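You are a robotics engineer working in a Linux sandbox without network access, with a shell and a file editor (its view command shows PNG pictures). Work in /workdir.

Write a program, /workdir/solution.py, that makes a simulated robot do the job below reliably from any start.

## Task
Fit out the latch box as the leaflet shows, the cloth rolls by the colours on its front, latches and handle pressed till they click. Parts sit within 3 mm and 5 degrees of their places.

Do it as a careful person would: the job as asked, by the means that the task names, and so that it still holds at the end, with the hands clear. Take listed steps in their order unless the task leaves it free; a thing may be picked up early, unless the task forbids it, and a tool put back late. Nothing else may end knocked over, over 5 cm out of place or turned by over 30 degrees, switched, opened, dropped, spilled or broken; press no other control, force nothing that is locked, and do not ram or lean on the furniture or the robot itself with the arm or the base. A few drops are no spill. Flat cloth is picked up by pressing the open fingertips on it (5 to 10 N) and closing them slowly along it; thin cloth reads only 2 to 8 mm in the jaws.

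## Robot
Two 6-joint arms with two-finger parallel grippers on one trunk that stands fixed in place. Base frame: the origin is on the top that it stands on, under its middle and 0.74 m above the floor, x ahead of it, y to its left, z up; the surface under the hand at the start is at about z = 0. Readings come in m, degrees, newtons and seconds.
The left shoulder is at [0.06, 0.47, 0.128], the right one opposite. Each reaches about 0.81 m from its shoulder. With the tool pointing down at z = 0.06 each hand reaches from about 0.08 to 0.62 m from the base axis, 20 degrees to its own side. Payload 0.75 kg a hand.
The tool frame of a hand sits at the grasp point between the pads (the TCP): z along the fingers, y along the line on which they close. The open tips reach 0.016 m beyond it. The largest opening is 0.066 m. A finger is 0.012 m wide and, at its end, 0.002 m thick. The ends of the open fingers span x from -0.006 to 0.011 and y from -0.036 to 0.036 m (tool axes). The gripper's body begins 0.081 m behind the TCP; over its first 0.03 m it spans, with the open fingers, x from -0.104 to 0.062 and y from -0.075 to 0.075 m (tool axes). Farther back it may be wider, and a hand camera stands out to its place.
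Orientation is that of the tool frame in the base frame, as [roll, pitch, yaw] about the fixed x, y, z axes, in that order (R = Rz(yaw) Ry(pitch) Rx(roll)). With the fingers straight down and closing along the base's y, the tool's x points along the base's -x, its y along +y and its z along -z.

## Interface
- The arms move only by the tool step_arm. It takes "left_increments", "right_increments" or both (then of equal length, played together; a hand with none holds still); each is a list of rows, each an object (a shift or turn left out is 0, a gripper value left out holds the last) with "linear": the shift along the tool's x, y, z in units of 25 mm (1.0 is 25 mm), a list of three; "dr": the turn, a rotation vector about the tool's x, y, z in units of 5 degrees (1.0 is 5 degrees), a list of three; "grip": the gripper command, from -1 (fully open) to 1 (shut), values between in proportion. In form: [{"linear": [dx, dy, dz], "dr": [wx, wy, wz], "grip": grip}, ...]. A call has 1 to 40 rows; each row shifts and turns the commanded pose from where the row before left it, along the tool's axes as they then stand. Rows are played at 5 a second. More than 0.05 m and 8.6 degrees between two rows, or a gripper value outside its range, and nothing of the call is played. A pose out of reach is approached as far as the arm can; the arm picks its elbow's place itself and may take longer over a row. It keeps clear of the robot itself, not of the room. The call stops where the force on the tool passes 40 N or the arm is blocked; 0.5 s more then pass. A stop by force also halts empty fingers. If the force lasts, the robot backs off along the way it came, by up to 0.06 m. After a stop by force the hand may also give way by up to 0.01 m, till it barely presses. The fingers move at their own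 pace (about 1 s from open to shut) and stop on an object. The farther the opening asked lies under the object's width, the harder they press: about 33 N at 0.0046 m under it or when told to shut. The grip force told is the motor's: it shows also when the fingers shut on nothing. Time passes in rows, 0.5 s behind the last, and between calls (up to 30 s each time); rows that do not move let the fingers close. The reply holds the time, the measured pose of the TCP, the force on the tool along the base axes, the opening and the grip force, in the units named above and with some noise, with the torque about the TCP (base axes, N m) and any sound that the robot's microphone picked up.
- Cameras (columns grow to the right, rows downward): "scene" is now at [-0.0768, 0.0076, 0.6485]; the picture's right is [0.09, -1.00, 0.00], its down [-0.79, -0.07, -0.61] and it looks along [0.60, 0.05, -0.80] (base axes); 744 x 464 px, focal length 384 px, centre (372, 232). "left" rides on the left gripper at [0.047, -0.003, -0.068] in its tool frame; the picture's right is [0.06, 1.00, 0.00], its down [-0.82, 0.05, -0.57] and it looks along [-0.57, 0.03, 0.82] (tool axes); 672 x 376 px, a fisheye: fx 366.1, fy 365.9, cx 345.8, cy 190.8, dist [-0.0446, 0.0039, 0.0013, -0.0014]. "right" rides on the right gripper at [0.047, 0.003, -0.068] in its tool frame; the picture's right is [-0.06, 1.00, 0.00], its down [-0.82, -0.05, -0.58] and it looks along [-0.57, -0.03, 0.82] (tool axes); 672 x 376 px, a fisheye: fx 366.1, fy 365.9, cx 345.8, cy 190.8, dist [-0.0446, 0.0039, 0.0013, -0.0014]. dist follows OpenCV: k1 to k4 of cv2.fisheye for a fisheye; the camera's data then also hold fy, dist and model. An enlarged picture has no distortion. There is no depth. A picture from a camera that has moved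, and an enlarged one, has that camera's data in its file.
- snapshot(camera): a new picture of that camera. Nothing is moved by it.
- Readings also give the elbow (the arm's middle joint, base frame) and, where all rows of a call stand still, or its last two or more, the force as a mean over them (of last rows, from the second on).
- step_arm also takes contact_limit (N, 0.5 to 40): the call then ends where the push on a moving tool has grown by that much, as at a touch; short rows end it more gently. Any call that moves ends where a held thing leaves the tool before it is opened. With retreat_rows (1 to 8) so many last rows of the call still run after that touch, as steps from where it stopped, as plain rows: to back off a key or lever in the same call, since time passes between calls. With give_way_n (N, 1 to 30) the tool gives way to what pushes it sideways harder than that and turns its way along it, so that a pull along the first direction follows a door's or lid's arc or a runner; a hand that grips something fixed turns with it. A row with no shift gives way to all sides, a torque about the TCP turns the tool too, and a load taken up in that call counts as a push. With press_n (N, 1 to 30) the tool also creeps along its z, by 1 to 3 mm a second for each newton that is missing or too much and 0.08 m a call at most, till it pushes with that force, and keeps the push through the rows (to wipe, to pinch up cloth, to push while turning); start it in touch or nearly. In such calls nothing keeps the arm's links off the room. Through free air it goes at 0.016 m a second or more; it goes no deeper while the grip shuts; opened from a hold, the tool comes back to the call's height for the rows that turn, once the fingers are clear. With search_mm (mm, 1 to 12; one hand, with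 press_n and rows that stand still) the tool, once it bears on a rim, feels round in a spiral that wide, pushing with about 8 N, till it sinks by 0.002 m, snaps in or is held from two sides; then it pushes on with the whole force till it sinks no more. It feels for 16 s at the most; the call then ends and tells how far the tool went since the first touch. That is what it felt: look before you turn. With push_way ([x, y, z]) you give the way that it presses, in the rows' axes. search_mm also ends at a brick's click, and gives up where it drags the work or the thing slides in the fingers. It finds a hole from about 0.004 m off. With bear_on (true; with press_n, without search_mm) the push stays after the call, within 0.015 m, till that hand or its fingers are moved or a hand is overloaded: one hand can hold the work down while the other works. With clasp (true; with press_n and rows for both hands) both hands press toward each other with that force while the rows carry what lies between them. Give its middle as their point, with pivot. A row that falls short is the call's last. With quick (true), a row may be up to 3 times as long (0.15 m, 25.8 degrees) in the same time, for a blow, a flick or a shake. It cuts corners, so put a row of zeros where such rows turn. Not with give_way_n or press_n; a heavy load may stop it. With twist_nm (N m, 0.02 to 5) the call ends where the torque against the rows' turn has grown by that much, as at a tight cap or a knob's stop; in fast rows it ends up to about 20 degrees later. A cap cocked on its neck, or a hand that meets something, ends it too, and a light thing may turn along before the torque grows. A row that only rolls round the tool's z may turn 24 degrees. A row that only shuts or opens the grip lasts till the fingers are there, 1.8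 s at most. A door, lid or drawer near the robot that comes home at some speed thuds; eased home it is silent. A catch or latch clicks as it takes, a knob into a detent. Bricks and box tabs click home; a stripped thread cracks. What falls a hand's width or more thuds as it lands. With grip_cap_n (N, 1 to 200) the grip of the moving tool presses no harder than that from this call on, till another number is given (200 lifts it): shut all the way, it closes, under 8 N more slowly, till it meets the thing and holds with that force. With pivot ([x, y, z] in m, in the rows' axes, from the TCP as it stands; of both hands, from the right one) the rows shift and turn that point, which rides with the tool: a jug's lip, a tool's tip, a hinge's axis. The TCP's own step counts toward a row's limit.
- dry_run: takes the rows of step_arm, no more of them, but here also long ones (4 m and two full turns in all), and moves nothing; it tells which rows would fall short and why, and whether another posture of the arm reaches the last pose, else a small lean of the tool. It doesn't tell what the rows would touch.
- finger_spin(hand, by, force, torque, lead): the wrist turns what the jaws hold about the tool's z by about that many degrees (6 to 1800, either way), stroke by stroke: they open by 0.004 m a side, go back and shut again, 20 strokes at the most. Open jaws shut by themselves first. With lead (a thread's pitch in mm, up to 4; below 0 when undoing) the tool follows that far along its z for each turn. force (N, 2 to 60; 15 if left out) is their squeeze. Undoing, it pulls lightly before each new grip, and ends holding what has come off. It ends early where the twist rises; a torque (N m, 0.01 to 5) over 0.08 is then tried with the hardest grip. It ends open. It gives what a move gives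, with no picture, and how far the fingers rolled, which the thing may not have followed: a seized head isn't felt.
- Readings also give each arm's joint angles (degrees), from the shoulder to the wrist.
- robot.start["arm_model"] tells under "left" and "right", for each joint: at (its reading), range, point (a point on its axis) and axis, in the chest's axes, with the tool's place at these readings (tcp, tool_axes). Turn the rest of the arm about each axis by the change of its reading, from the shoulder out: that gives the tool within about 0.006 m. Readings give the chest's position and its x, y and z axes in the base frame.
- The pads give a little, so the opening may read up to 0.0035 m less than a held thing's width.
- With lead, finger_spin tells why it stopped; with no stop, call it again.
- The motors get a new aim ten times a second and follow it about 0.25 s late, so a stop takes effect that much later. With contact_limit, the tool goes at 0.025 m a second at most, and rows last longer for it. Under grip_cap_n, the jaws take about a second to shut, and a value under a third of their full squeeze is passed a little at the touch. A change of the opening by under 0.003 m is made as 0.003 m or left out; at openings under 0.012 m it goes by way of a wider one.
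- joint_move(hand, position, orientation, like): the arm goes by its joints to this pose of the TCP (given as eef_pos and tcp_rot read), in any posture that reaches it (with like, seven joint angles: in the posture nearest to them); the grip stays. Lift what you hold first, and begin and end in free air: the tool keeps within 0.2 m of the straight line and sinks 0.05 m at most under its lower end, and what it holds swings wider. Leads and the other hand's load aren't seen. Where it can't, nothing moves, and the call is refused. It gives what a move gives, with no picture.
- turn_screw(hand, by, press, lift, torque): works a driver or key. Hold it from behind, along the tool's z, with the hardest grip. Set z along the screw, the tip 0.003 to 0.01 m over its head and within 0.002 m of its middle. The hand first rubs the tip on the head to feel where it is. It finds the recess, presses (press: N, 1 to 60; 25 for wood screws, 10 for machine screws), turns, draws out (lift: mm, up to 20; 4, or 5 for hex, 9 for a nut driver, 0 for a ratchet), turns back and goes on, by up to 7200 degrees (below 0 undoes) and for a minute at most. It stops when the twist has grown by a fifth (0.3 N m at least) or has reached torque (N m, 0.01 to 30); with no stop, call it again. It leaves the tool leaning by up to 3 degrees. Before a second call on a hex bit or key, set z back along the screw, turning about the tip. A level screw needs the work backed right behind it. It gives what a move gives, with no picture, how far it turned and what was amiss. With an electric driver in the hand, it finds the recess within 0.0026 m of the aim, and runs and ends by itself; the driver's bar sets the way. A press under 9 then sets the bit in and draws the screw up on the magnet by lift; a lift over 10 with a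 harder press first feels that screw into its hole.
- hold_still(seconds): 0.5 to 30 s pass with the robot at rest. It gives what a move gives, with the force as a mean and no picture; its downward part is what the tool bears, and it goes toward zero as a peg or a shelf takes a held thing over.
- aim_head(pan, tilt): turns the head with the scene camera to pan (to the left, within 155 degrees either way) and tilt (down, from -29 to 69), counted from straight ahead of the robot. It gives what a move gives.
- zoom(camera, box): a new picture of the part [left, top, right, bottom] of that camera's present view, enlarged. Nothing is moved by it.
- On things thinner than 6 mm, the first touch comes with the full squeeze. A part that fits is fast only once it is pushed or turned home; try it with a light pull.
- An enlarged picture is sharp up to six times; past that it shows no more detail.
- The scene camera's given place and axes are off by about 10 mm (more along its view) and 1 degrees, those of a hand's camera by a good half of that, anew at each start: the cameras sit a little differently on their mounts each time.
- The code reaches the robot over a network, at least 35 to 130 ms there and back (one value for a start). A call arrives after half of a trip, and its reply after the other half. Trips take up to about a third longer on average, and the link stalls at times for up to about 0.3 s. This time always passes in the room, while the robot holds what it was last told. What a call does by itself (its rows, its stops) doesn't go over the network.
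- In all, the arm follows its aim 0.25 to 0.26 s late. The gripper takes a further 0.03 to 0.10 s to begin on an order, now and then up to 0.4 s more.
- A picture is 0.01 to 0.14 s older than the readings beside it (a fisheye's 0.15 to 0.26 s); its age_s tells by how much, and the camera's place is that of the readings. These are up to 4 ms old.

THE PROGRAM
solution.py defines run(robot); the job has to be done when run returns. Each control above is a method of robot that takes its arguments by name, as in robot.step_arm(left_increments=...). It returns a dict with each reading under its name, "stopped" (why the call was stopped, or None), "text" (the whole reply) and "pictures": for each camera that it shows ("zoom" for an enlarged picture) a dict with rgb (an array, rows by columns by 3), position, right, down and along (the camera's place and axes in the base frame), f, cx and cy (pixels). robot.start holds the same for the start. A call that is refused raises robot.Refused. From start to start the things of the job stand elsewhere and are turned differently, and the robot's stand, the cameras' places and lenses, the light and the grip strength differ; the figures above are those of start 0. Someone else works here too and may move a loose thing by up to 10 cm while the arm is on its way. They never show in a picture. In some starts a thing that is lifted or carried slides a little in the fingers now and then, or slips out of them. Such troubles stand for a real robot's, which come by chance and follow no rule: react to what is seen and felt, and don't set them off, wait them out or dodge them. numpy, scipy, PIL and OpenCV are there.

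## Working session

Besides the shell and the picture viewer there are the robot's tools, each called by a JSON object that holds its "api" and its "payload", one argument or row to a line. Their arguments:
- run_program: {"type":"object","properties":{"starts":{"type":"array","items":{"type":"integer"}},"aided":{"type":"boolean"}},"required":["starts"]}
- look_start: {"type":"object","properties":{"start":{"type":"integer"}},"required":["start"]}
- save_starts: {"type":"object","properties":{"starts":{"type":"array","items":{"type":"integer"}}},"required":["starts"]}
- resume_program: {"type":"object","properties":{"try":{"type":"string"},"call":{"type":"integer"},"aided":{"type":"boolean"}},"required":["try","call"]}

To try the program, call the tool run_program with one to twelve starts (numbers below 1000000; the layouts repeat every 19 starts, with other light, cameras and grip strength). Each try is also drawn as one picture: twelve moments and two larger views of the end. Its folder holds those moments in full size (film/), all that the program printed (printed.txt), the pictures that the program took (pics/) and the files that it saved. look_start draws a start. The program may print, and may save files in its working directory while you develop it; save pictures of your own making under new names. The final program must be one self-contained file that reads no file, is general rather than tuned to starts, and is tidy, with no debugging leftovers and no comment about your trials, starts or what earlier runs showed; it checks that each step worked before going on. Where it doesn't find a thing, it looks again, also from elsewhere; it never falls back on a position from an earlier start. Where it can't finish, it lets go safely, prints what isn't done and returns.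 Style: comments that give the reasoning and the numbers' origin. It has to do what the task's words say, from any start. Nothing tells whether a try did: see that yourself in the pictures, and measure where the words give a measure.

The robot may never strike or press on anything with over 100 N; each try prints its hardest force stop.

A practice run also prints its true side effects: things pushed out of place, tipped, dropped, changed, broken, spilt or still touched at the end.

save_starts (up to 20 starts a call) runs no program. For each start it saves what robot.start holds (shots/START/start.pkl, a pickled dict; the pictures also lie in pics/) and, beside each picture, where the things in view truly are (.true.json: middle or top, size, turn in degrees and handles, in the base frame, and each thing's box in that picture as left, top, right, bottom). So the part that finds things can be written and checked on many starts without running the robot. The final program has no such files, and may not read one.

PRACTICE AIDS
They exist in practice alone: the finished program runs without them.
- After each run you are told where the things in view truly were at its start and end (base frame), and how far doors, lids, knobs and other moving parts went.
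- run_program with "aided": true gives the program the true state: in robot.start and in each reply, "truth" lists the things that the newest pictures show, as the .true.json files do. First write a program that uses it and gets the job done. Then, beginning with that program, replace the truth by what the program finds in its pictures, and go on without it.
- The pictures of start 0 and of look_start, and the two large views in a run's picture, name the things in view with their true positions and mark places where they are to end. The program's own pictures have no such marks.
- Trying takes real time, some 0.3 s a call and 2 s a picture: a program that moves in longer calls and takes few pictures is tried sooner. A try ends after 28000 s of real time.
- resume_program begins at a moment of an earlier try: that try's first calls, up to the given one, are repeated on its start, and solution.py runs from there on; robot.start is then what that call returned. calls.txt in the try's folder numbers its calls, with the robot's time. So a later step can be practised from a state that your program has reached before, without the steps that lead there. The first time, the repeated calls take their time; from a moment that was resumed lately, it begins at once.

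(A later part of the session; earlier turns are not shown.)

{"api": "run_program", "payload": {
  "starts": [0,7,4,5],
  "aided": true
}}

```text
start 0: the program ran to its end; ended at 234 s after 132 calls; force stops 0; side effects: none; picture: runs/016_start0/film.png
truly, at the start (base frame, m): long divider middle [0.456, -0.311, 0.041], turned -90.0 degrees; short divider middle [0.241, -0.211, 0.041], turned -90.0 degrees; short divider middle [0.241, -0.256, 0.041], turned -90.0 degrees; short divider middle [0.241, -0.301, 0.041], turned -90.0 degrees; short divider middle [0.241, -0.346, 0.041], turned -90.0 degrees; blue cloth roll middle [0.29, 0.219, 0.054], turned -90.0 degrees; blue cloth roll middle [0.213, 0.389, 0.054], turned -90.0 degrees; pink cloth roll middle [0.444, 0.389, 0.054], turned -90.0 degrees; pink cloth roll middle [0.367, 0.389, 0.054], turned -90.0 degrees; green cloth roll middle [0.213, 0.219, 0.054], turned -90.0 degrees; green cloth roll middle [0.444, 0.304, 0.054], turned -90.0 degrees; yellow cloth roll middle [0.355, 0.31, 0.054], turned 11.0 degrees; yellow cloth roll middle [0.29, 0.389, 0.054], turned -90.0 degrees; purple cloth roll middle [0.444, 0.219, 0.054], turned -90.0 degrees; purple cloth roll middle [0.367, 0.219, 0.054], turned -90.0 degrees; clear lid middle [0.416, -0.006, 0.035], turned -90.0 degrees
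truly, at the end (base frame, m): long divider middle [0.456, -0.311, 0.041], turned -90.0 degrees; short divider middle [0.241, -0.211, 0.041], turned -90.0 degrees; short divider middle [0.241, -0.256, 0.041], turned -90.0 degrees; short divider middle [0.241, -0.301, 0.041], turned -90.0 degrees; short divider middle [0.241, -0.346, 0.041], turned -90.0 degrees; blue cloth roll middle [0.29, 0.219, 0.054], turned -90.0 degrees; blue cloth roll middle [0.213, 0.389, 0.054], turned -90.0 degrees; pink cloth roll middle [0.444, 0.389, 0.054], turned -90.0 degrees; pink cloth roll middle [0.367, 0.389, 0.054], turned -90.0 degrees; green cloth roll middle [0.213, 0.219, 0.054], turned -90.0 degrees; green cloth roll middle [0.444, 0.304, 0.054], turned -90.0 degrees; yellow cloth roll middle [0.355, 0.31, 0.054], turned 11.0 degrees; yellow cloth roll middle [0.29, 0.389, 0.054], turned -90.0 degrees; purple cloth roll middle [0.444, 0.219, 0.054], turned -90.0 degrees; purple cloth roll middle [0.367, 0.219, 0.054], turned -90.0 degrees; clear lid middle [0.24, -0.006, 0.099], turned -90.0 degrees
234 Setback: no clear way was found for the hand.
e exception, another exception occurred:

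Traceback (most recent call last):
  File "/workdir/dev/wrap.py", line 127, in full
    job.prepare(); job.work(); print('DONE')
                   ~~~~~~~~^^
  File "/tmp/sol_3539.py", line 1729, in work
    self.recover()
    ~~~~~~~~~~~~^^
  File "/tmp/sol_3539.py", line 1548, in recover
    self.park(arm)
    ~~~~~~~~~^^^^^
  File "/tmp/sol_3539.py", line 1527, in park
    arm.follow(self.planner.route(arm, arm.base @ arm.parked()))
               ~~~~~~~~~~~~~~~~~~^^^^^^^^^^^^^^^^^^^^^^^^^^^^^^
  File "/tmp/sol_3539.py", line 1469, in route
    raise Setback("no clear way was found for the hand")
sol.Setback: no clear way was found for the hand

start 7: the program ran to its end; ended at 418 s after 227 calls; force stops 0; side effects: cb handle is still touched; picture: runs/016_start7/film.png
truly, at the start (base frame, m): long divider middle [0.456, -0.311, 0.041], turned -90.0 degrees; short divider middle [0.241, -0.211, 0.041], turned -90.0 degrees; short divider middle [0.241, -0.256, 0.041], turned -90.0 degrees; short divider middle [0.241, -0.301, 0.041], turned -90.0 degrees; short divider middle [0.241, -0.346, 0.041], turned -90.0 degrees; blue cloth roll middle [0.275, 0.221, 0.054], turned 79.0 degrees; blue cloth roll middle [0.191, 0.418, 0.054], turned -82.0 degrees; pink cloth roll middle [0.444, 0.389, 0.054], turned -90.0 degrees; pink cloth roll middle [0.367, 0.389, 0.054], turned -90.0 degrees; green cloth roll middle [0.213, 0.219, 0.054], turned -90.0 degrees; green cloth roll middle [0.444, 0.304, 0.054], turned -90.0 degrees; yellow cloth roll middle [0.367, 0.304, 0.054], turned -90.0 degrees; yellow cloth roll middle [0.29, 0.389, 0.054], turned -90.0 degrees; purple cloth roll middle [0.444, 0.219, 0.054], turned -90.0 degrees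; purple cloth roll middle [0.367, 0.219, 0.054], turned -90.0 degrees; clear lid middle [0.416, -0.006, 0.035], turned -90.0 degrees
truly, at the end (base frame, m): long divider middle [0.456, -0.311, 0.041], turned -90.0 degrees; short divider middle [0.241, -0.211, 0.041], turned -90.0 degrees; short divider middle [0.241, -0.256, 0.041], turned -90.0 degrees; short divider middle [0.241, -0.301, 0.041], turned -90.0 degrees; short divider middle [0.241, -0.346, 0.041], turned -90.0 degrees; blue cloth roll middle [0.275, 0.221, 0.054], turned 79.0 degrees; blue cloth roll middle [0.191, 0.418, 0.054], turned -81.0 degrees; pink cloth roll middle [0.444, 0.389, 0.054], turned -90.0 degrees; pink cloth roll middle [0.367, 0.389, 0.054], turned -90.0 degrees; green cloth roll middle [0.213, 0.219, 0.054], turned -90.0 degrees; green cloth roll middle [0.444, 0.304, 0.054], turned -90.0 degrees; yellow cloth roll middle [0.367, 0.304, 0.054], turned -90.0 degrees; yellow cloth roll middle [0.29, 0.389, 0.054], turned -90.0 degrees; purple cloth roll middle [0.444, 0.219, 0.054], turned -90.0 degrees; purple cloth roll middle [0.367, 0.219, 0.054], turned -90.0 degrees; clear lid middle [0.241, -0.006, 0.099], turned -90.0 degrees
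~~^^^^^^^^^^^^^^^^
  File "/tmp/sol_3543.py", line 1669, in move
    return self.put(arm, transfer.target)
           ~~~~~~~~^^^^^^^^^^^^^^^^^^^^^^
  File "/tmp/sol_3543.py", line 1629, in put
    self.see_held(arm)
    ~~~~~~~~~~~~~^^^^^
  File "/tmp/sol_3543.py", line 1574, in see_held
    self.scene.look(arm, views, [part, *lids])
    ~~~~~~~~~~~~~~~^^^^^^^^^^^^^^^^^^^^^^^^^^^
  File "/workdir/dev/wrap.py", line 107, in look
    log('     look',r,'CHANGED'*self.changed,'op %.1f'%arm.opening,*[p.kind.name+' '+pp(p.pose) for p in parts],*[truth(self,views,p) for p in parts[:1]])
                      ~~~~~~~~~^~~~~~~~~~~~~
TypeError: can't multiply sequence by non-int of type 'numpy.bool'

start 4: the program ran to its end; ended at 1632 s after 391 calls; force stops 0; side effects: none; picture: runs/016_start4/film.png
truly, at the start (base frame, m): long divider middle [0.456, -0.211, 0.041], turned -90.0 degrees; short divider middle [0.241, -0.111, 0.041], turned -90.0 degrees; short divider middle [0.241, -0.156, 0.041], turned -90.0 degrees; short divider middle [0.241, -0.201, 0.041], turned -90.0 degrees; short divider middle [0.241, -0.246, 0.041], turned -90.0 degrees; blue cloth roll middle [0.29, 0.319, 0.054], turned -90.0 degrees; blue cloth roll middle [0.213, 0.489, 0.054], turned -90.0 degrees; pink cloth roll middle [0.444, 0.489, 0.054], turned -90.0 degrees; pink cloth roll middle [0.367, 0.489, 0.054], turned -90.0 degrees; green cloth roll middle [0.213, 0.319, 0.054], turned -90.0 degrees; green cloth roll middle [0.419, 0.434, 0.054], turned -143.0 degrees; yellow cloth roll middle [0.338, 0.438, 0.054], turned 53.0 degrees; yellow cloth roll middle [0.29, 0.489, 0.054], turned -90.0 degrees; purple cloth roll middle [0.444, 0.319, 0.054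], turned -90.0 degrees; purple cloth roll middle [0.367, 0.319, 0.054], turned -90.0 degrees; clear lid middle [0.416, 0.094, 0.035], turned -90.0 degrees
truly, at the end (base frame, m): long divider middle [0.456, -0.211, 0.041], turned -90.0 degrees; short divider middle [0.241, -0.111, 0.041], turned -90.0 degrees; short divider middle [0.241, -0.156, 0.041], turned -90.0 degrees; short divider middle [0.241, -0.201, 0.041], turned -90.0 degrees; short divider middle [0.241, -0.246, 0.041], turned -90.0 degrees; blue cloth roll middle [0.29, 0.319, 0.054], turned -90.0 degrees; blue cloth roll middle [0.213, 0.489, 0.054], turned -90.0 degrees; pink cloth roll middle [0.444, 0.489, 0.054], turned -90.0 degrees; pink cloth roll middle [0.367, 0.489, 0.054], turned -90.0 degrees; green cloth roll middle [0.213, 0.319, 0.054], turned -90.0 degrees; green cloth roll middle [0.419, 0.434, 0.054], turned -143.0 degrees; yellow cloth roll middle [0.338, 0.438, 0.054], turned 53.0 degrees; yellow cloth roll middle [0.29, 0.489, 0.054], turned -90.0 degrees; purple cloth roll middle [0.444, 0.319, 0.054], turned -90.0 degrees; purple cloth roll middle [0.367, 0.319, 0.054], turned -90.0 degrees; clear lid middle [0.241, 0.094, 0.099], turned -90.0 degrees
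165 Setback: the latch is not where it was.
236 Trying again: the latch does not go in.
274 Setback: no part for the left latch is found or within reach.
495 Setback: no part for the left latch is found or within reach.
716 Setback: no part for the left latch is found or within reach.
949 Setback: no part for the left latch is found or within reach.
1171 Setback: no part for the left latch is found or within reach.
1404 Setback: no part for the left latch is found or within reach.
1631 Setback: no part for the left latch is found or within reach.
ceback (most recent call last):
  File "/tmp/sol_3555.py", line 1718, in work
    self.advance(places)
    ~~~~~~~~~~~~^^^^^^^^
  File "/tmp/sol_3555.py", line 1695, in advance
    raise Setback(f"no part for {places[0].name} is found or within reach")
sol.Setback: no part for the left latch is found or within reach

The above exception was the direct cause of the following exception:

Traceback (most recent call last):
  File "/workdir/dev/wrap.py", line 127, in full
    job.prepare(); job.work(); print('DONE')
                   ~~~~~~~~^^
  File "/tmp/sol_3555.py", line 1723, in work
    raise Stuck(str(setback)) from setback
sol.Stuck: no part for the left latch is found or within reach

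start 5: the program ran to its end; ended at 312 s after 186 calls; force stops 0; side effects: none; picture: runs/016_start5/film.png
truly, at the start (base frame, m): long divider middle [0.456, -0.261, 0.041], turned -90.0 degrees; short divider middle [0.241, -0.161, 0.041], turned -90.0 degrees; short divider middle [0.241, -0.206, 0.041], turned -90.0 degrees; short divider middle [0.241, -0.251, 0.041], turned -90.0 degrees; short divider middle [0.241, -0.296, 0.041], turned -90.0 degrees; blue cloth roll middle [0.29, 0.269, 0.054], turned -90.0 degrees; blue cloth roll middle [0.213, 0.439, 0.054], turned -90.0 degrees; pink cloth roll middle [0.444, 0.439, 0.054], turned -90.0 degrees; pink cloth roll middle [0.367, 0.439, 0.054], turned -90.0 degrees; green cloth roll middle [0.213, 0.269, 0.054], turned -90.0 degrees; green cloth roll middle [0.444, 0.354, 0.054], turned -90.0 degrees; yellow cloth roll middle [0.337, 0.351, 0.054], turned -135.0 degrees; yellow cloth roll middle [0.29, 0.439, 0.054], turned -90.0 degrees; purple cloth roll middle [0.444, 0.269, 0.054], turned -90.0 degrees; purple cloth roll middle [0.367, 0.269, 0.054], turned -90.0 degrees; clear lid middle [0.416, 0.044, 0.035], turned -90.0 degrees
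truly, at the end (base frame, m): long divider middle [0.456, -0.261, 0.041], turned -90.0 degrees; short divider middle [0.241, -0.161, 0.041], turned -90.0 degrees; short divider middle [0.241, -0.206, 0.041], turned -90.0 degrees; short divider middle [0.241, -0.251, 0.041], turned -90.0 degrees; short divider middle [0.241, -0.296, 0.041], turned -90.0 degrees; blue cloth roll middle [0.29, 0.269, 0.054], turned -90.0 degrees; blue cloth roll middle [0.213, 0.439, 0.054], turned -90.0 degrees; pink cloth roll middle [0.444, 0.439, 0.054], turned -90.0 degrees; pink cloth roll middle [0.367, 0.439, 0.054], turned -90.0 degrees; green cloth roll middle [0.213, 0.269, 0.054], turned -90.0 degrees; green cloth roll middle [0.444, 0.354, 0.054], turned -90.0 degrees; yellow cloth roll middle [0.337, 0.351, 0.054], turned -135.0 degrees; yellow cloth roll middle [0.29, 0.439, 0.054], turned -90.0 degrees; purple cloth roll middle [0.444, 0.269, 0.054], turned -90.0 degrees; purple cloth roll middle [0.367, 0.269, 0.054], turned -90.0 degrees; clear lid middle [0.241, 0.043, 0.099], turned -90.0 degrees
189 Trying again: the latch does not go in.
312 Setback: no clear way was found for the hand.
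e exception, another exception occurred:

Traceback (most recent call last):
  File "/workdir/dev/wrap.py", line 127, in full
    job.prepare(); job.work(); print('DONE')
                   ~~~~~~~~^^
  File "/tmp/sol_3547.py", line 1729, in work
    self.recover()
    ~~~~~~~~~~~~^^
  File "/tmp/sol_3547.py", line 1548, in recover
    self.park(arm)
    ~~~~~~~~~^^^^^
  File "/tmp/sol_3547.py", line 1527, in park
    arm.follow(self.planner.route(arm, arm.base @ arm.parked()))
               ~~~~~~~~~~~~~~~~~~^^^^^^^^^^^^^^^^^^^^^^^^^^^^^^
  File "/tmp/sol_3547.py", line 1469, in route
    raise Setback("no clear way was found for the hand")
sol.Setback: no clear way was found for the hand
```

```bash
cd /workdir; cat > tools/lg.sh <<'E'
#!/bin/bash
# short view of a log: run [from-clock] [to-clock] [pattern]
awk -v a=${2:-0} -v b=${3:-99999} '$1+0>=a && $1+0<=b && $1 ~ /^[0-9.]+$/' runs/$1/log.txt | grep -E "${4:-.}" | sed -E 's/^ *([0-9.]+) +[0-9.]+ +/\1 /; s/box\[0.00 0.00 0.00 \| 0.00 0.00 0.00\] //; s/(box [0-9]+\/[0-9.]+)\[[^]]*\]/\1/; s/-0\.0 /0 /g; s/ op [0-9.]+//' | cut -c1-${W:-200}
E
chmod +x tools/lg.sh; for s in 0 7 4 5; do echo "-- $s"; tools/lg.sh 016_start$s 0 500 "=====|PRINT|heard"; done; tools/lg.sh 016_start0 195 240
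```

```text
-- 0
69.2 ===== lid (175.0 0.2 9.9 | 0 0.0 0.0) -> (-0.3 0.0 74.0 | 0.0 0.0 -0.0) 0.3s ('right', 'cost 1.7', 'via', '(-0.3 0.0 74.0 | 0.0 0.0 -0.0)', 'tilt 24 24', 'bend 54 80')
127.9 ===== latch (-20.2 -400.0 10.0 | 0 0 -0.0) -> (-0.5 -142.8 68.0 | 0.0 0.0 -0.0) 0.2s ('right', 'cost 0.9', 'via', '(-0.5 -142.8 68.0 | 0.0 0.0 -0.0)', 'tilt 12 12', 'bend 141 102')
181.1 << step_arm None ['heard: snap']
185.3 ===== latch (59.7 -400.0 10.0 | 0 0 -0.0) -> (-1.1 142.8 68.0 | 0.0 0.0 0.0) 7.3s ('right', 'cost 6.7', 'via', '(-145.0 -179.5 8.0 | -90.0 0.0 0.0)', 'tilt 55 35', 'bend 127 85')
228.0 ===== latch (-143.2 -178.8 8.0 | -90.4 0.2 0.2) -> (-1.1 142.9 68.0 | 0.0 0.0 0.1) 4.4s ('left', 'cost 6.9', 'via', '(-1.1 142.9 68.0 | 0.0 0.0 0.1)', 'tilt 35 55', 'bend 65 131')
234.1 PRINT Setback: no clear way was found for the hand.
-- 7
67.2 ===== lid (174.9 0.1 9.9 | 0.0 0.1 0.0) -> (-0.2 0.0 74.0 | 0.0 0.0 -0.0) 0.2s ('right', 'cost 1.7', 'via', '(-0.2 0.0 74.0 | 0.0 0.0 -0.0)', 'tilt 24 24', 'bend 55 81')
125.5 ===== latch (-20.3 -400.0 10.0 | 0 0.0 -0.1) -> (-1.2 -143.1 68.0 | 0.0 0.0 -0.0) 0.3s ('right', 'cost 1.0', 'via', '(-1.2 -143.1 68.0 | 0.0 0.0 -0.0)', 'tilt 12 12', 'bend 141 103')
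177.9 << step_arm None ['heard: snap']
182.5 ===== latch (59.8 -400.0 10.0 | 0 0 -0.2) -> (-1.1 142.5 68.0 | 0.0 0.0 -0.0) 7.1s ('right', 'cost 6.8', 'via', '(-145.0 -179.5 8.0 | -90.0 0.0 0.0)', 'tilt 55 35', 'bend 127 86')
223.6 ===== latch (-146.5 -179.3 4.2 | -88.6 -0.3 0.1) -> (-1.1 142.5 68.0 | 0.0 0.0 -0.0) 5.3s ('right', 'cost 2.5', 'via', '(-145.0 -179.5 8.0 | -90.0 0.0 0.0)', 'tilt 1 0', 'bend 115 114')
249.5 ===== latch (-146.0 -181.3 9.1 | -93.5 0.1 -1.3) -> (-1.1 142.5 68.0 | 0.0 0.0 0.0) 5.6s ('left', 'cost 7.6', 'via', '(-1.1 142.5 68.0 | 0.0 0.0 0.0)', 'tilt 39 55', 'bend 66 129')
323.6 ===== latch (-0.9 141.9 69.7 | -0.4 0.1 0.5) -> (-1.1 142.1 68.0 | 0.0 0.0 -0.1) 0.3s ('left', 'cost 0.7', 'via', '(-1.1 142.1 68.0 | 0.0 0.0 179.9)', 'tilt 12 12', 'bend 99 99')
355.9 << step_arm None ['heard: snap']
360.2 ===== handle (131.2 -357.8 17.7 | -1.0 90.0 -20.6) -> (-0.7 -0.3 111.0 | 0.0 0.0 -0.1) 10.7s ('right', 'cost 14.1', 'via', '(-0.7 -0.3 111.0 | 0.0 0.0 -0.1)', 'tilt 12 90', 'bend 108 92')
-- 4
70.9 ===== lid (174.9 0 9.9 | 0 0.1 -0.0) -> (-0.3 0.0 74.0 | 0.0 0.0 -0.0) 0.3s ('left', 'cost 0.5', 'via', '(-0.3 0.0 74.0 | 0.0 0.0 180.0)', 'tilt 12 12', 'bend 66 90')
141.5 ===== latch (-10.1 -347.7 18.0 | 90.0 0 -6.3) -> (-0.1 -143.0 68.0 | 0.0 0.0 -0.0) 5.3s ('right', 'cost 7.4', 'via', '(-0.1 -143.0 68.0 | 0.0 0.0 -0.0)', 'tilt 45 45', 'bend 150 111')
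164.8 PRINT Setback: the latch is not where it was.
173.9 ===== latch (-19.7 -388.3 18.0 | 90.0 0 166.1) -> (-0.1 -143.0 68.0 | 0.0 0.0 -0.0) 0.3s None
173.9 ===== latch (59.9 -400.0 10.0 | 0 0.0 0.1) -> (-0.1 -143.0 68.0 | 0.0 0.0 -0.0) 0.3s ('right', 'cost 0.9', 'via', '(-0.1 -143.0 68.0 | 0.0 0.0 -0.0)', 'tilt 12 12', 'bend 122 83')
236.5 PRINT Trying again: the latch does not go in.
269.4 << step_arm None ['heard: snap']
273.6 ===== latch (-19.7 -388.3 18.0 | 90.0 0 166.1) -> (1.0 143.3 68.0 | 0.0 0.0 -0.2) 0.3s None
273.6 PRINT Setback: no part for the left latch is found or within reach.
494.6 PRINT Setback: no part for the left latch is found or within reach.
-- 5
66.7 ===== lid (174.9 0 9.9 | 0 0.1 -0.1) -> (-0.2 0.1 74.0 | 0.0 0.0 -0.0) 0.2s ('left', 'cost 1.3', 'via', '(-0.2 0.1 74.0 | 0.0 0.0 180.0)', 'tilt 24 24', 'bend 64 88')
140.9 ===== latch (-20.3 -400.0 10.0 | 0 0 -0.1) -> (0.7 -143.0 68.0 | 0.0 0.0 0.3) 0.2s ('right', 'cost 0.9', 'via', '(0.7 -143.0 68.0 | 0.0 0.0 0.3)', 'tilt 12 12', 'bend 138 92')
188.9 PRINT Trying again: the latch does not go in.
232.1 ===== latch (1.4 -143.9 70.4 | -0.5 0.0 1.1) -> (1.4 -143.8 68.0 | 0.0 0.0 0.3) 0.2s ('right', 'cost 0.9', 'via', '(1.4 -143.8 68.0 | 0.0 0.0 0.3)', 'tilt 12 12', 'bend 92 92')
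256.6 << step_arm None ['heard: snap']
260.8 ===== latch (59.9 -400.0 10.0 | 0 0 -0.2) -> (0.2 142.4 68.0 | 0.0 0.0 0.2) 7.4s ('right', 'cost 6.8', 'via', '(-145.0 -179.5 8.0 | -90.0 0.0 0.0)', 'tilt 55 35', 'bend 130 71')
307.0 ===== latch (-142.4 -180.0 9.5 | -90.7 0.2 -0.4) -> (0.2 142.4 68.0 | 0.0 0.0 0.2) 2.8s ('left', 'cost 5.5', 'via', '(0.2 142.4 68.0 | 0.0 0.0 0.2)', 'tilt 36 55', 'bend 80 135')
311.5 PRINT Setback: no clear way was found for the hand.
200.4 move/grasp/travel r n=24 to (59.5 -441.7 71.0 | -179.9 55.0 -90.0) off [0.87 1.51 -0.79 | 0.09 0.26 0.36] F [ 3. -2. -2.] 
200.4 fit 031 look 0.5s cam[0.87 0.44 -1.19 | -0.43 0.18 0.14] box 240/0.49 board 1282/0.93 roll 4/0.25 roll 11/0.36 roll 3/0.33 latch 117/0.93[0.14 -0.05 -0.11 | -0.00 0.02 -0.08]
200.4 look True  latch (59.9 -400.0 9.9 | 0 0.0 -0.1) 
202.9 grasp/settle/glide r n=2 to (59.8 -427.1 61.1 | -180.0 55.0 -90.1) off [0.52 0.33 0.56 | -0.19 -0.08 0.08] F [0. 0. 1.] 
204.8 move/grasp/glide r n=3 to (59.8 -409.1 48.5 | -180.0 55.0 -90.1) off [0.14 0.22 0.49 | 0.10 -0.04 0.23] F [-2. -1.  1.] 
204.8 fit 032 look 0.3s cam[0.52 0.19 -0.48 | -0.07 0.08 0.10] box 169/0.38 board 384/0.79 short 22/0.45 short 24/0.29 roll 16/0.56 roll 11/0.55 handle 71/0.38 latch 70/0.93[0.06 0.27 -0.02 | 0.00 -0.
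204.8 look True  latch (59.9 -399.8 9.9 | 0 0.0 -0.2) 
209.1 fit/move/glide r n=4 to (60.6 -408.5 76.8 | 179.7 55.1 -90.2) off [-0.81 0.83 -2.38 | 0.18 0.63 -0.10] F [ 3. -4. -5.] load (59.2 -398.9 35.7 | 0.2 0.6 -0.3)
219.3 move/put/travel r n=37 to (-145.4 -141.1 31.2 | 179.9 -34.8 -90.2) off [2.07 0.57 0.75 | 0.05 -0.23 -0.39] F [ 1.  6. -2.] load (-143.8 -179.2 23.2 | -89.8 -0.3 -0.5)
219.3 fit 033 look 0.3s cam[0.26 0.90 1.14 | -0.06 -0.25 -0.16] board 145/0.83 latch 205/0.63[0.18 0.78 1.16 | 0.25 -0.31 -0.33] lid[0.00 0.00 0.00 | 0.00 0.00 0.00]
219.3 look True  latch (-143.6 -178.4 24.3 | -89.6 -0.6 -0.8) lid (-1.4 -0.1 73.4 | 0.1 1.4 0.1) 
219.3 slid? 197/0.68 [0.16 -0.91 -5.41 | 1.40 0.04 0.62]
222.1 move/put/glide r n=4 to (-145.0 -140.7 19.3 | 179.6 -35.2 -89.8) off [1.78 -0.23 0.74 | 0.00 0.09 0.02] F [-0.  2.  0.] load (-143.2 -179.8 11.6 | -90.0 0.1 0.0)
224.1 move/put/nudge r n=4 to (-145.2 -140.6 16.0 | 179.4 -35.7 -89.3) off [2.20 0.13 -0.25 | -0.08 -0.01 -0.25] F [ 1.  9. -3.] load (-143.0 -179.5 7.7 | -90.6 0.2 0.2)
224.1 fit 034 look 0.1s cam[0.15 -0.02 0.53 | 0.02 0.00 0.06] board 120/0.94 short 4/0.50 latch 209/0.69[0.21 -0.05 0.44 | 0.25 -0.01 0.04] lid[0.00 0.00 0.00 | 0.00 0.00 0.00]
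224.1 look True  latch (-142.8 -179.5 8.2 | -90.3 0.2 0.2) lid (-1.4 -0.1 73.4 | 0.1 1.4 0.1) 
224.1 slid? 198/0.57 [0.39 -0.53 -4.57 | 2.19 -0.07 0.88]
228.0 fit/let_go/glide r n=5 to (-142.7 -117.2 48.5 | 179.4 -35.8 -89.4) off [1.71 0.16 1.55 | 0.24 0.07 0.03] F [-1. -6. -1.] 
228.0 fit 035 look 0.3s cam[-0.34 -0.02 0.89 | -0.01 0.07 0.04] box 24/0.83 board 168/0.82 latch 208/0.69[-0.42 0.68 -0.11 | -0.05 0.01 0.01]
228.0 look True  latch (-143.2 -178.8 8.0 | -90.4 0.2 0.2) 
228.0 ===== latch (-143.2 -178.8 8.0 | -90.4 0.2 0.2) -> (-1.1 142.9 68.0 | 0.0 0.0 0.1) 4.4s ('left', 'cost 6.9', 'via', '(-1.1 142.9 68.0 | 0.0 0.0 0.1)', 'tilt 35 55', 'bend 65 131')
234.1 PRINT Setback: no clear way was found for the hand.
234.1 fit 036 look 0.1s cam[0.03 0.02 0.14 | 0.03 0.04 0.02] box 24/0.87 board 169/0.83
234.1 look True 
234.1 Traceback (most recent call last):
```

```bash
cd /workdir && ls && wc -l src/*.py dev/*.py && cat src/1_geometry.py src/2_kit.py
```

```text
dev
pics
runs
shots
solution.py
src
start0
tools
   239 src/1_geometry.py
   200 src/2_kit.py
   267 src/3_vision.py
   366 src/4_arm.py
   254 src/5_eyes.py
   146 src/6_plan.py
   265 src/7_job.py
    41 dev/ba.py
    60 dev/ba2.py
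    39 dev/base.py
    52 dev/fba.py
    22 dev/kin.py
    72 dev/kit.py
    18 dev/loc2.py
    14 dev/off.py
   162 dev/vis.py
   129 dev/wrap.py
  2346 total
"""Fits out the latch box: dividers, cloth rolls, lid, latches and handle.

The parts have about a millimetre of play, and the arms' readings are off by ten times that.
So everything is measured by laying edge models of the kit over the pictures: the cameras'
mounts, the arms' joint errors, each part where it stands, and each part again in the fingers
just above its place.

Lengths are in mm. A pose is a 4 x 4 matrix in the kit's frame: its origin is on the table under
the box's middle, x points away from the robot, y along the box to the left, z up.
"""
import itertools
from dataclasses import dataclass, field, fields, replace

import cv2
import numpy as np
from scipy.linalg import block_diag
from scipy.spatial import ConvexHull
from scipy.spatial.transform import Rotation

DEG = np.pi / 180


class Setback(Exception):
    """A step went wrong in a way that a new look and a new try may mend."""


class Stuck(Exception):
    """The job cannot go on."""


# ------------------------------------------------------------------------------------- geometry

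def frame(rotation=np.eye(3), position=(0, 0, 0)):
    pose = np.eye(4)
    pose[:3, :3], pose[:3, 3] = rotation, position
    return pose


def turn(vector):
    return cv2.Rodrigues(np.array(vector, float))[0]


def at(x=0, y=0, z=0, yaw=0, pitch=0, roll=0):
    """A pose from a position and angles in degrees about the fixed x, y and z axes."""
    return frame(turn([0, 0, yaw * DEG]) @ turn([0, pitch * DEG, 0]) @ turn([roll * DEG, 0, 0]),
                 (x, y, z))


def inverse(pose):
    return frame(pose[:3, :3].T, -pose[:3, :3].T @ pose[:3, 3])


def carry(pose, points):
    return np.asarray(points, float) @ pose[:3, :3].T + pose[:3, 3]


def unit(vectors):
    return vectors / np.maximum(np.linalg.norm(vectors, axis=-1, keepdims=True), 1e-12)


def twist(a, b):
    """The shift and the turn (rad), in the outer frame's axes, that take pose a to pose b."""
    spin = Rotation.from_matrix(b[:3, :3] @ a[:3, :3].T).as_rotvec()
    return np.r_[b[:3, 3] - a[:3, 3], spin]


def twisted(pose, by):
    return frame(turn(by[3:]) @ pose[:3, :3], pose[:3, 3] + by[:3])


def apart(a, b):
    """The distance (mm) and the angle (degrees) between two poses."""
    by = twist(a, b)
    return np.linalg.norm(by[:3]), np.linalg.norm(by[3:]) / DEG


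def doubt(shift, degrees, axes=np.eye(4)):
    """The covariance of a twist, from standard deviations along and about a pose's axes."""
    root = block_diag(axes[:3, :3] * shift, axes[:3, :3] * degrees * DEG)
    return root @ root.T


# --------------------------------------------------------------------------------------- shapes

FACES = 22  # every solid is stored with this many planes, so that they stack in one array


def _empty(*size, kind=float):
    return field(default_factory=lambda: np.zeros((0, *size), kind))


@dataclass
class Shape:
    """Edges to find in pictures, and convex solids that hide them and must not be hit."""
    edges: np.ndarray = _empty(4, 3)       # both ends, and the normals of the two faces that meet
    smooth: np.ndarray = _empty(kind=bool)  # such an edge shows only as part of the outline
    weight: np.ndarray = _empty()
    planes: np.ndarray = _empty(FACES, 4)
    corners: np.ndarray = _empty(8, 3)     # of each solid's bounding box
    opaque: np.ndarray = _empty(kind=bool)
    skin: np.ndarray = _empty(3)           # surface points, for shapes that the robot moves

    def __add__(self, other):
        return join([self, other])

    def placed(self, pose):
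        edges = self.edges @ pose[:3, :3].T
        edges[:, :2] += pose[:3, 3]
        return replace(self, edges=edges, planes=self.planes @ inverse(pose),
                       corners=carry(pose, self.corners), skin=carry(pose, self.skin))

    def lines(self, keep=slice(None)):
        return Shape(self.edges[keep], self.smooth[keep], self.weight[keep])

    def solids(self):
        return Shape(planes=self.planes, corners=self.corners, opaque=self.opaque, skin=self.skin)

    def clear(self):
        """Clear plastic hides nothing, and its edges are faint and come in close pairs."""
        return replace(self, weight=self.weight * 0.4, opaque=self.opaque & False)

    def paired(self):
        return self + self.placed(at(yaw=180))


def join(shapes):
    shapes = [Shape(), *shapes]
    return Shape(*[np.concatenate([getattr(s, f.name) for s in shapes]) for f in fields(Shape)])


def lines(edges, smooth=False):
    """Long edges are cut into pieces of 12 mm, each either in a picture or out of it."""
    edges = np.array(edges, float)
    count = np.ceil(np.linalg.norm(edges[:, 1] - edges[:, 0], axis=1) / 12).astype(int)
    pieces = np.repeat(edges, count, 0)
    step = (pieces[:, 1] - pieces[:, 0]) / np.repeat(count, count)[:, None]
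    pieces[:, 0] += step * np.concatenate([np.arange(n) for n in count])[:, None]
    pieces[:, 1] = pieces[:, 0] + step
    return Shape(pieces, np.repeat(np.broadcast_to(smooth, len(edges)), count), np.ones(len(pieces)))


def solid(points, grain=None):
    """The convex hull of the points, with surface points `grain` apart if that is given."""
    points = np.array(points, float)
    hull = ConvexHull(points)
    planes = np.unique(hull.equations.round(5), axis=0)
    planes = np.pad(planes, ((0, FACES - len(planes)), (0, 0)), mode="edge")
    corners = np.array(list(itertools.product(*zip(points.min(0), points.max(0)))))
    skin = np.zeros((0, 3))
    if grain:
        for triangle in points[hull.simplices]:
            n = int(np.ptp(triangle, axis=0).max() * 1.5 / grain) + 1
            mix = np.array([(i, j, n - i - j) for i in range(n + 1) for j in range(n + 1 - i)])
            skin = np.r_[skin, mix @ triangle / n]
        first = np.unique(np.floor(skin / grain), axis=0, return_index=True)[1]
        skin = np.r_[points[hull.vertices], skin[first]]
    return Shape(planes=planes[None], corners=corners[None], opaque=np.ones(1, bool), skin=skin)


def cuboid(x0, x1, y0, y1, z0, z1, grain=None):
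    return solid(list(itertools.product((x0, x1), (y0, y1), (z0, z1))), grain)


def prism(outline, axis, low, high, smooth=False, hole=False):
    """The edges of an outline drawn out along an axis; of a hole, those of its mouth at `high`.

    The outline's coordinates are those of the two axes that follow `axis` in cyclic order.
    """
    a = np.array(outline, float)
    if cv2.contourArea(a.astype(np.float32), oriented=True) < 0:
        a = a[::-1]
    b = np.roll(a, -1, 0)

    def lift(flat, height):
        return np.roll(np.c_[np.full(len(flat), float(height)), flat], axis, 1)

    side, up = lift(unit((b - a)[:, ::-1] * [1, -1]), 0), lift(0 * a, 1)
    if hole:
        return lines(np.stack([lift(a, high), lift(b, high), -side, up], 1))
    return (lines(np.stack([lift(a, high), lift(b, high), side, up], 1))
            + lines(np.stack([lift(a, low), lift(b, low), side, -up], 1))
            + lines(np.stack([lift(a, low), lift(a, high), side, np.roll(side, 1, 0)], 1), smooth))


def oblong(a0, a1, b0, b1, radius=0):
    corners = np.array([(a1 - radius, b1 - radius), (a0 + radius, b1 - radius),
                        (a0 + radius, b0 + radius), (a1 - radius, b0 + radius)], float)
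    if not radius:
        return corners
    angles = (np.arange(4)[:, None] * 90 + [0, 30, 60, 90]) * DEG
    return (corners[:, None] + radius * np.stack([np.cos(angles), np.sin(angles)], 2)).reshape(-1, 2)


def circle(x, y, radius, sides=32):
    angles = np.arange(sides) * 2 * np.pi / sides
    return np.c_[x + radius * np.cos(angles), y + radius * np.sin(angles)]


def block(x0, x1, y0, y1, z0, z1, grain=None):
    return prism(oblong(x0, x1, y0, y1), 2, z0, z1) + cuboid(x0, x1, y0, y1, z0, z1, grain)


def rounded_block(x0, x1, y0, y1, z0, z1, radius, grain):
    spans = [(x0, x1), (y0, y1), (z0, z1)]
    sides = join(prism(oblong(*spans[(k + 1) % 3], *spans[(k + 2) % 3], radius), k,
                       spans[k][0] + radius, spans[k][1] - radius, smooth=True) for k in range(3))
    inset = 0.3 * radius  # the rounding takes this much off a corner
    return sides.lines(sides.smooth) + cuboid(*(np.array(spans) + [inset, -inset]).ravel(), grain)


def cylinder(x, y, radius, z0, z1, grain=None):
    body = solid([(*p, z) for p in circle(x, y, radius, 16) for z in (z0, z1)], grain)
    return prism(circle(x, y, radius), 2, z0, z1, smooth=True) + body


def lathe(profile):
    """The outline edges of a smooth body that is turned about z from (radius, height) points."""
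    def ring(radius, height, steps):
        return carry(at(z=height, yaw=steps * 360 / 32), np.c_[circle(0, 0, radius), np.zeros(32)])

    normals = np.r_[[(0, -1)], unit(np.diff(profile, axis=0)[:, ::-1] * [1, -1]), [(0, 1)]]
    rings = [np.stack([ring(*point, 0), ring(*point, 1), ring(*below, 0.5), ring(*above, 0.5)], 1)
             for point, below, above in zip(profile, normals, normals[1:])]
    sides = [np.stack([ring(*low, 0), ring(*high, 0), ring(*normal, -0.5), ring(*normal, 0.5)], 1)
             for low, high, normal in zip(profile, profile[1:], normals[1:]) if abs(normal[1]) < 0.1]
    return lines(np.concatenate(rings + sides), smooth=True)


def clearance(points, shape, enough=15.0):
    """The least distance from the points to the shape's solids, below 0 where they are inside."""
    low, high = shape.corners.min(1) - enough, shape.corners.max(1) + enough
    least = enough
    for k in np.flatnonzero((low < points.max(0)).all(1) & (high > points.min(0)).all(1)):
        near = points[((points > low[k]) & (points < high[k])).all(1)]
        if len(near):
            least = min(least, (near @ shape.planes[k, :, :3].T + shape.planes[k, :, 3]).max(1).min())
    return least


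# -------------------------------------------------------------------------------------- the kit
# Its dimensions were measured by triangulation in close pictures. A part's frame has its origin
# under the part's middle and the kit's axes when the part is fitted.

BOARD_TOP, BOX_FLOOR, DIVIDER_TOP, BOX_RIM = 10.0, 14.0, 76.0, 82.0
HALF_WIDTH, HALF_LENGTH, WALL = 52.4, 129.0, 2.6
SLOTS = (-76.5, -25.5, 25.5, 76.5)             # y of the short dividers
COLUMNS = (-102.0, -51.0, 0.0, 51.0, 102.0)    # y of the cells, and of the colours on the front
ROWS = (25.6, -25.6)                           # x of the cells
LATCH_Y, SOCKET_Y = 143.1, 45.0
LID_SEAT, LID_TAB, LID_TOP, SOCKET_TOP = 9.3, 12.7, 35.9, 49.8  # heights in the lid's frame
BLADE, PIN, ROLL_HEIGHT = 17.6, 12.0, 88.0     # a latch's blade, the handle's pins, a roll
LID_Z, LATCH_Z, HANDLE_Z = 74.0, 68.0, 111.0   # their heights when they are home


def tab(z0, z1):
    return (block(-23.5, 23.5, HALF_LENGTH, 155.6, z0, z1)
            + prism(oblong(-13.6, 13.6, 140.4, 145.8), 2, z0, z1, hole=True))


def walls(z0, z1):
    w, l = HALF_WIDTH, HALF_LENGTH
    return (prism(oblong(-w, w, -l, l), 2, z0, z1)
            + (cuboid(w - WALL, w, -l, l, z0, z1) + cuboid(-w, w, l - WALL, l, z0, z1)).paired()).clear()


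def box_shape():
    w, l = HALF_WIDTH - WALL, HALF_LENGTH - WALL
    rib = [(2.1, BOX_FLOOR), (5.3, BOX_FLOOR), (5.3, 72), (4.7, 72), (2.1, 65)]
    half = tab(68.2, 81.6)
    for sign in (-1, 1):
        outline = np.array(rib) * [sign, 1]
        half += prism(outline[:, ::-1], 1, 120.1, l) + cuboid(sign * 2.1, sign * 5.3, 120.1, l, BOX_FLOOR, 65)
        for y in SLOTS:
            half += prism(outline + [y, 0], 0, 47, w)
            half += cuboid(47, w, y + sign * 2.1, y + sign * 5.3, BOX_FLOOR, 65)
    patches = join(prism(oblong(0.982 * y - 21.4, 0.982 * y + 21.4, 43, 59.7), 0, 0, HALF_WIDTH + 0.1,
                         hole=True).placed(at(yaw=180)) for y in COLUMNS)
    strip = cuboid(-HALF_WIDTH, 0.8 - HALF_WIDTH, -127, 127, 41, 61.7)
    inner_rim = prism(oblong(-w, w, -l, l), 2, BOX_FLOOR, BOX_RIM, hole=True).clear()
    return walls(BOARD_TOP, BOX_RIM) + inner_rim + half.paired() + patches + strip


SHORT_STANDS = [at(0, -205 - 45 * k, BOARD_TOP) for k in range(4)]
LONG_STAND = at(215, -305, BOARD_TOP)
LATCH_STANDS = [at(-20, -400, BOARD_TOP), at(60, -400, BOARD_TOP)]
HANDLE_STAND = at(125, -270, BOARD_TOP)
LID_STAND = at(174.5, 0, BOARD_TOP)


def board_shape():
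    stops = block(53.8, 63, -110, 110, BOARD_TOP, 19.8) + block(-40, 40, 130, 160, BOARD_TOP, 19.8)
    ring = cylinder(0, SOCKET_Y, 10.9, 0, 12) + prism(circle(0, SOCKET_Y, 4.5), 2, 0, 12, hole=True)
    return join([block(-75, 255, -440, 440, 0, BOARD_TOP), stops.paired(),
                 ring.paired().placed(HANDLE_STAND),
                 block(1.7, 8.8, -90, 90, 0, 15.6).paired().placed(LONG_STAND),
                 *(block(-40, 40, 1.7, 8.8, 0, 15.6).paired().placed(p) for p in SHORT_STANDS),
                 *(block(-16, 16, 2.7, 8.7, 0, 17.4).paired().placed(p) for p in LATCH_STANDS)])


BOX, BOARD = box_shape(), board_shape()
TABLE = cuboid(-600, 600, -900, 900, -50, 0)
# The leaflet stands just behind the board and leans back by 20 degrees; this wedge holds it
# wherever along the board's middle it is put.
LEAFLET = solid([(x, y, z) for y in (-330, 270) for x, z in ((260, 0), (360, 310), (500, 310), (500, 0))])


def long_divider_shape():
    outline = [(-124.4, 62), (-124.4, 4), (-120.4, 0), (120.4, 0), (124.4, 4), (124.4, 62)]
    for y in SLOTS[::-1]:
        notch = [(4.6, 62), (2.1, 57.1), (2.1, 31.8)]
        outline += [(y + a, z) for a, z in notch] + [(y - a, z) for a, z in notch[::-1]]
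    return prism(outline, 0, -1.5, 1.5) + cuboid(-1.5, 1.5, -124.4, 124.4, 0, 62, grain=6)


def short_divider_shape():
    half = [(2.1, 31), (2.1, 5), (4.6, 0), (44.8, 0), (48.8, 4), (48.8, 62)]
    outline = [(z, x) for x, z in half] + [(z, -x) for x, z in half[::-1]]
    return prism(outline, 1, -1.5, 1.5) + cuboid(-48.8, 48.8, -1.5, 1.5, 0, 62, grain=6)


def roll_shape():
    """A cylinder with a paper band round its middle and ends that are rounded off by 2.8 mm."""
    end = [(19.4, 0.1), (20.7, 0.8), (21.5, 2.4)]
    band = prism(circle(0, 0, 21.5), 2, 34, 54, smooth=True)
    band.edges[:, 3] = band.edges[:, 2]  # its rims show on the side that faces the camera
    return (lathe(end + [(radius, ROLL_HEIGHT - z) for radius, z in end[::-1]]) + band.lines(~band.smooth)
            + cylinder(0, 0, 21.1, 1, 87, grain=7).solids())


def lid_shape():
    socket = (cylinder(0, SOCKET_Y, 10.9, LID_TOP, SOCKET_TOP)
              + prism(circle(0, SOCKET_Y, 4.3), 2, 0, SOCKET_TOP, hole=True))
    half = tab(LID_SEAT, LID_TAB) + socket + block(53, 55.5, -129.2, 129.2, 0, 10.3)
    body = cuboid(-55, 55, -131, 131, 0, LID_TOP, grain=10).clear()
    tabs = cuboid(-23.5, 23.5, HALF_LENGTH, 155.6, LID_SEAT, LID_TAB, grain=8).paired()
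    return (walls(LID_SEAT, LID_TOP).lines() + half.paired() + body + tabs
            + block(-11.9, 11.9, -34.6, 34.6, LID_TOP, 48.8))


def latch_shape():
    return rounded_block(-21.9, 21.9, -8, 8, BLADE, 41.4, 2.5, 5) + block(-12.7, 12.7, -2, 2, 0, BLADE, 4)


def handle_shape():
    leg = cylinder(0, SOCKET_Y, 7.8, PIN, 36.1, grain=5) + cylinder(0, SOCKET_Y, 3.6, 0, PIN, grain=4)
    return rounded_block(-7.7, 7.7, -53.6, 53.6, 36.1, 48.5, 2.5, 5) + leg.paired()


WOOD, LIGHT, DARK = 5, 6, 7  # paints; 0 to 4 are the colours on the box's front


@dataclass(eq=False)
class Kind:
    name: str
    shape: Shape
    spots: list    # points that show the part's paint from any side, the first of them from all
    rests: list    # the poses in which it can lie on a level floor, upright first
    havens: list   # poses in which it may be put down on its way
    grips: list    # each a frame (closing along y, hand towards z), the pads' way back, and the width
    entry: float   # how far over its place it first meets its guides
    play: float    # how far off sideways the guides still take it in
    round: bool = False
    snaps: bool = False

    def twins(self):
        """The turns that leave the part looking the same."""
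        if self.round:
            return [at(yaw=a) @ end for a in range(0, 360, 15) for end in (at(), at(z=ROLL_HEIGHT, pitch=180))]
        return [at(), at(yaw=180)]

    def apart(self, a, b):
        """The distance and the angle between two poses of the part, taken at its middle."""
        middle = at(*self.shape.corners.reshape(-1, 3).max(0) * [0, 0, 0.5])
        if self.round:
            return apart(a @ middle, b @ middle)[0], np.arccos(min(abs(a[:3, 2] @ b[:3, 2]), 1)) / DEG
        return min(apart(a @ twin @ middle, b @ middle)[::-1] for twin in self.twins())[::-1]


def grid(xs, ys, zs):
    return list(itertools.product(xs, ys, zs))


def floor_at(x, y):
    return BOARD_TOP if -75 < x < 255 and abs(y) < 440 else 0


def laid_out(rest, yaws):
    """Poses on the open floor in front of the box and behind it, and beside it on the left."""
    spots = grid((-145, 140), (-150, -90, -30, 30, 90), [0]) + grid((20, 140), (230, 320), [0])
    return [at(x, y, floor_at(x, y), yaw) @ rest for x, y, _ in spots for yaw in yaws]


ROLL_LYING, LATCH_LYING, HANDLE_LYING = at(-44, 0, 21.5, pitch=90), at(0, 29.5, 8, roll=90), at(-42, 0, 7.7, pitch=90)

LONG = Kind("long divider", long_divider_shape(), spots=grid([0], (0, -115, -51, 51, 115), (52, 42, 58)),
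            rests=[at(), at(-31, 0, 1.5, pitch=90)], havens=[],
            grips=[(at(0, 0, 50, yaw=90), 0, 3)], entry=68, play=1.2)
SHORT = Kind("short divider", short_divider_shape(), spots=grid((12, -12, -42, 42), [0], (52, 42, 58)),
             rests=[at(), at(0, 31, 1.5, roll=90)], havens=[at(0, y, BOX_FLOOR) for y in SLOTS],
             grips=[(at(x, 0, 51), 0, 3) for x in (-24, 24)], entry=68, play=1.2)
ROLL = Kind("cloth roll", roll_shape(), spots=[(0, 0, 84), *((*p, 86) for p in circle(0, 0, 16, 8)), (0, 0, 72)],
            rests=[at(), ROLL_LYING], havens=laid_out(at(), [0]),
            grips=[(at(0, 0, 80), 0, 43)], entry=68, play=2, round=True)
LID = Kind("lid", lid_shape(), spots=grid((0, -8, 8), (0, -28, 28), [48]) + grid((-18, 18), (-150, 150), [12]),
           rests=[at()], havens=laid_out(at(), [0]),
           grips=[(at(0, 0, 47.5, yaw=90), 0, 23.8)], entry=28.5, play=0.6)
# Beside the lid, only the ends of a latch's head are free for the fingers.
LATCH = Kind("latch", latch_shape(), spots=grid((0, -17, 17), [0], (30, 22, 38)),
             rests=[at(), LATCH_LYING], havens=laid_out(LATCH_LYING, range(0, 360, 30)),
             grips=[(at(0, 0, 29.5, yaw=90), 4.5, 43.8)], entry=18.8, play=0.6, snaps=True)
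# A handle that lies on its side can only be taken by the top and the underside of its bar.
HANDLE = Kind("handle", handle_shape(), spots=grid([0], (0, -25, 25, -48, 48), [43]) + grid([0], (-45, 45), [24]),
              rests=[at(), HANDLE_LYING], havens=laid_out(HANDLE_LYING, range(0, 360, 45)),
              grips=[(at(0, 0, 42.3, yaw=90), 2.7, 15.4),
                     *((at(0, 0, 42.3, yaw=-90, roll=90) @ at(yaw=a), 3, 12.4) for a in (0, 180))],
              entry=13, play=0.6, snaps=True)


@dataclass(eq=False)
class Place:
    name: str
    kind: Kind
    paint: int
    pose: np.ndarray  # in the box's frame
    part: "Part" = None


def leaflet_steps():
    """The places, step by step. The short dividers go in from the far end, as seen from their stands."""
    return [[Place("the long divider", LONG, LIGHT, at(z=BOX_FLOOR))],
            *([Place(f"short divider {k + 1}", SHORT, LIGHT, at(0, y, BOX_FLOOR))] for k, y in enumerate(SLOTS[::-1])),
            [Place(f"the {row} roll of column {5 - paint}", ROLL, paint, at(x, y, BOX_FLOOR))
             for paint, y in enumerate(COLUMNS) for row, x in zip(("back", "front"), ROWS)],
            [Place("the lid", LID, LIGHT, at(z=LID_Z))],
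            [Place(f"the {side} latch", LATCH, DARK, at(0, y, LATCH_Z))
             for side, y in (("right", -LATCH_Y), ("left", LATCH_Y))],
            [Place("the handle", HANDLE, DARK, at(z=HANDLE_Z))]]
```

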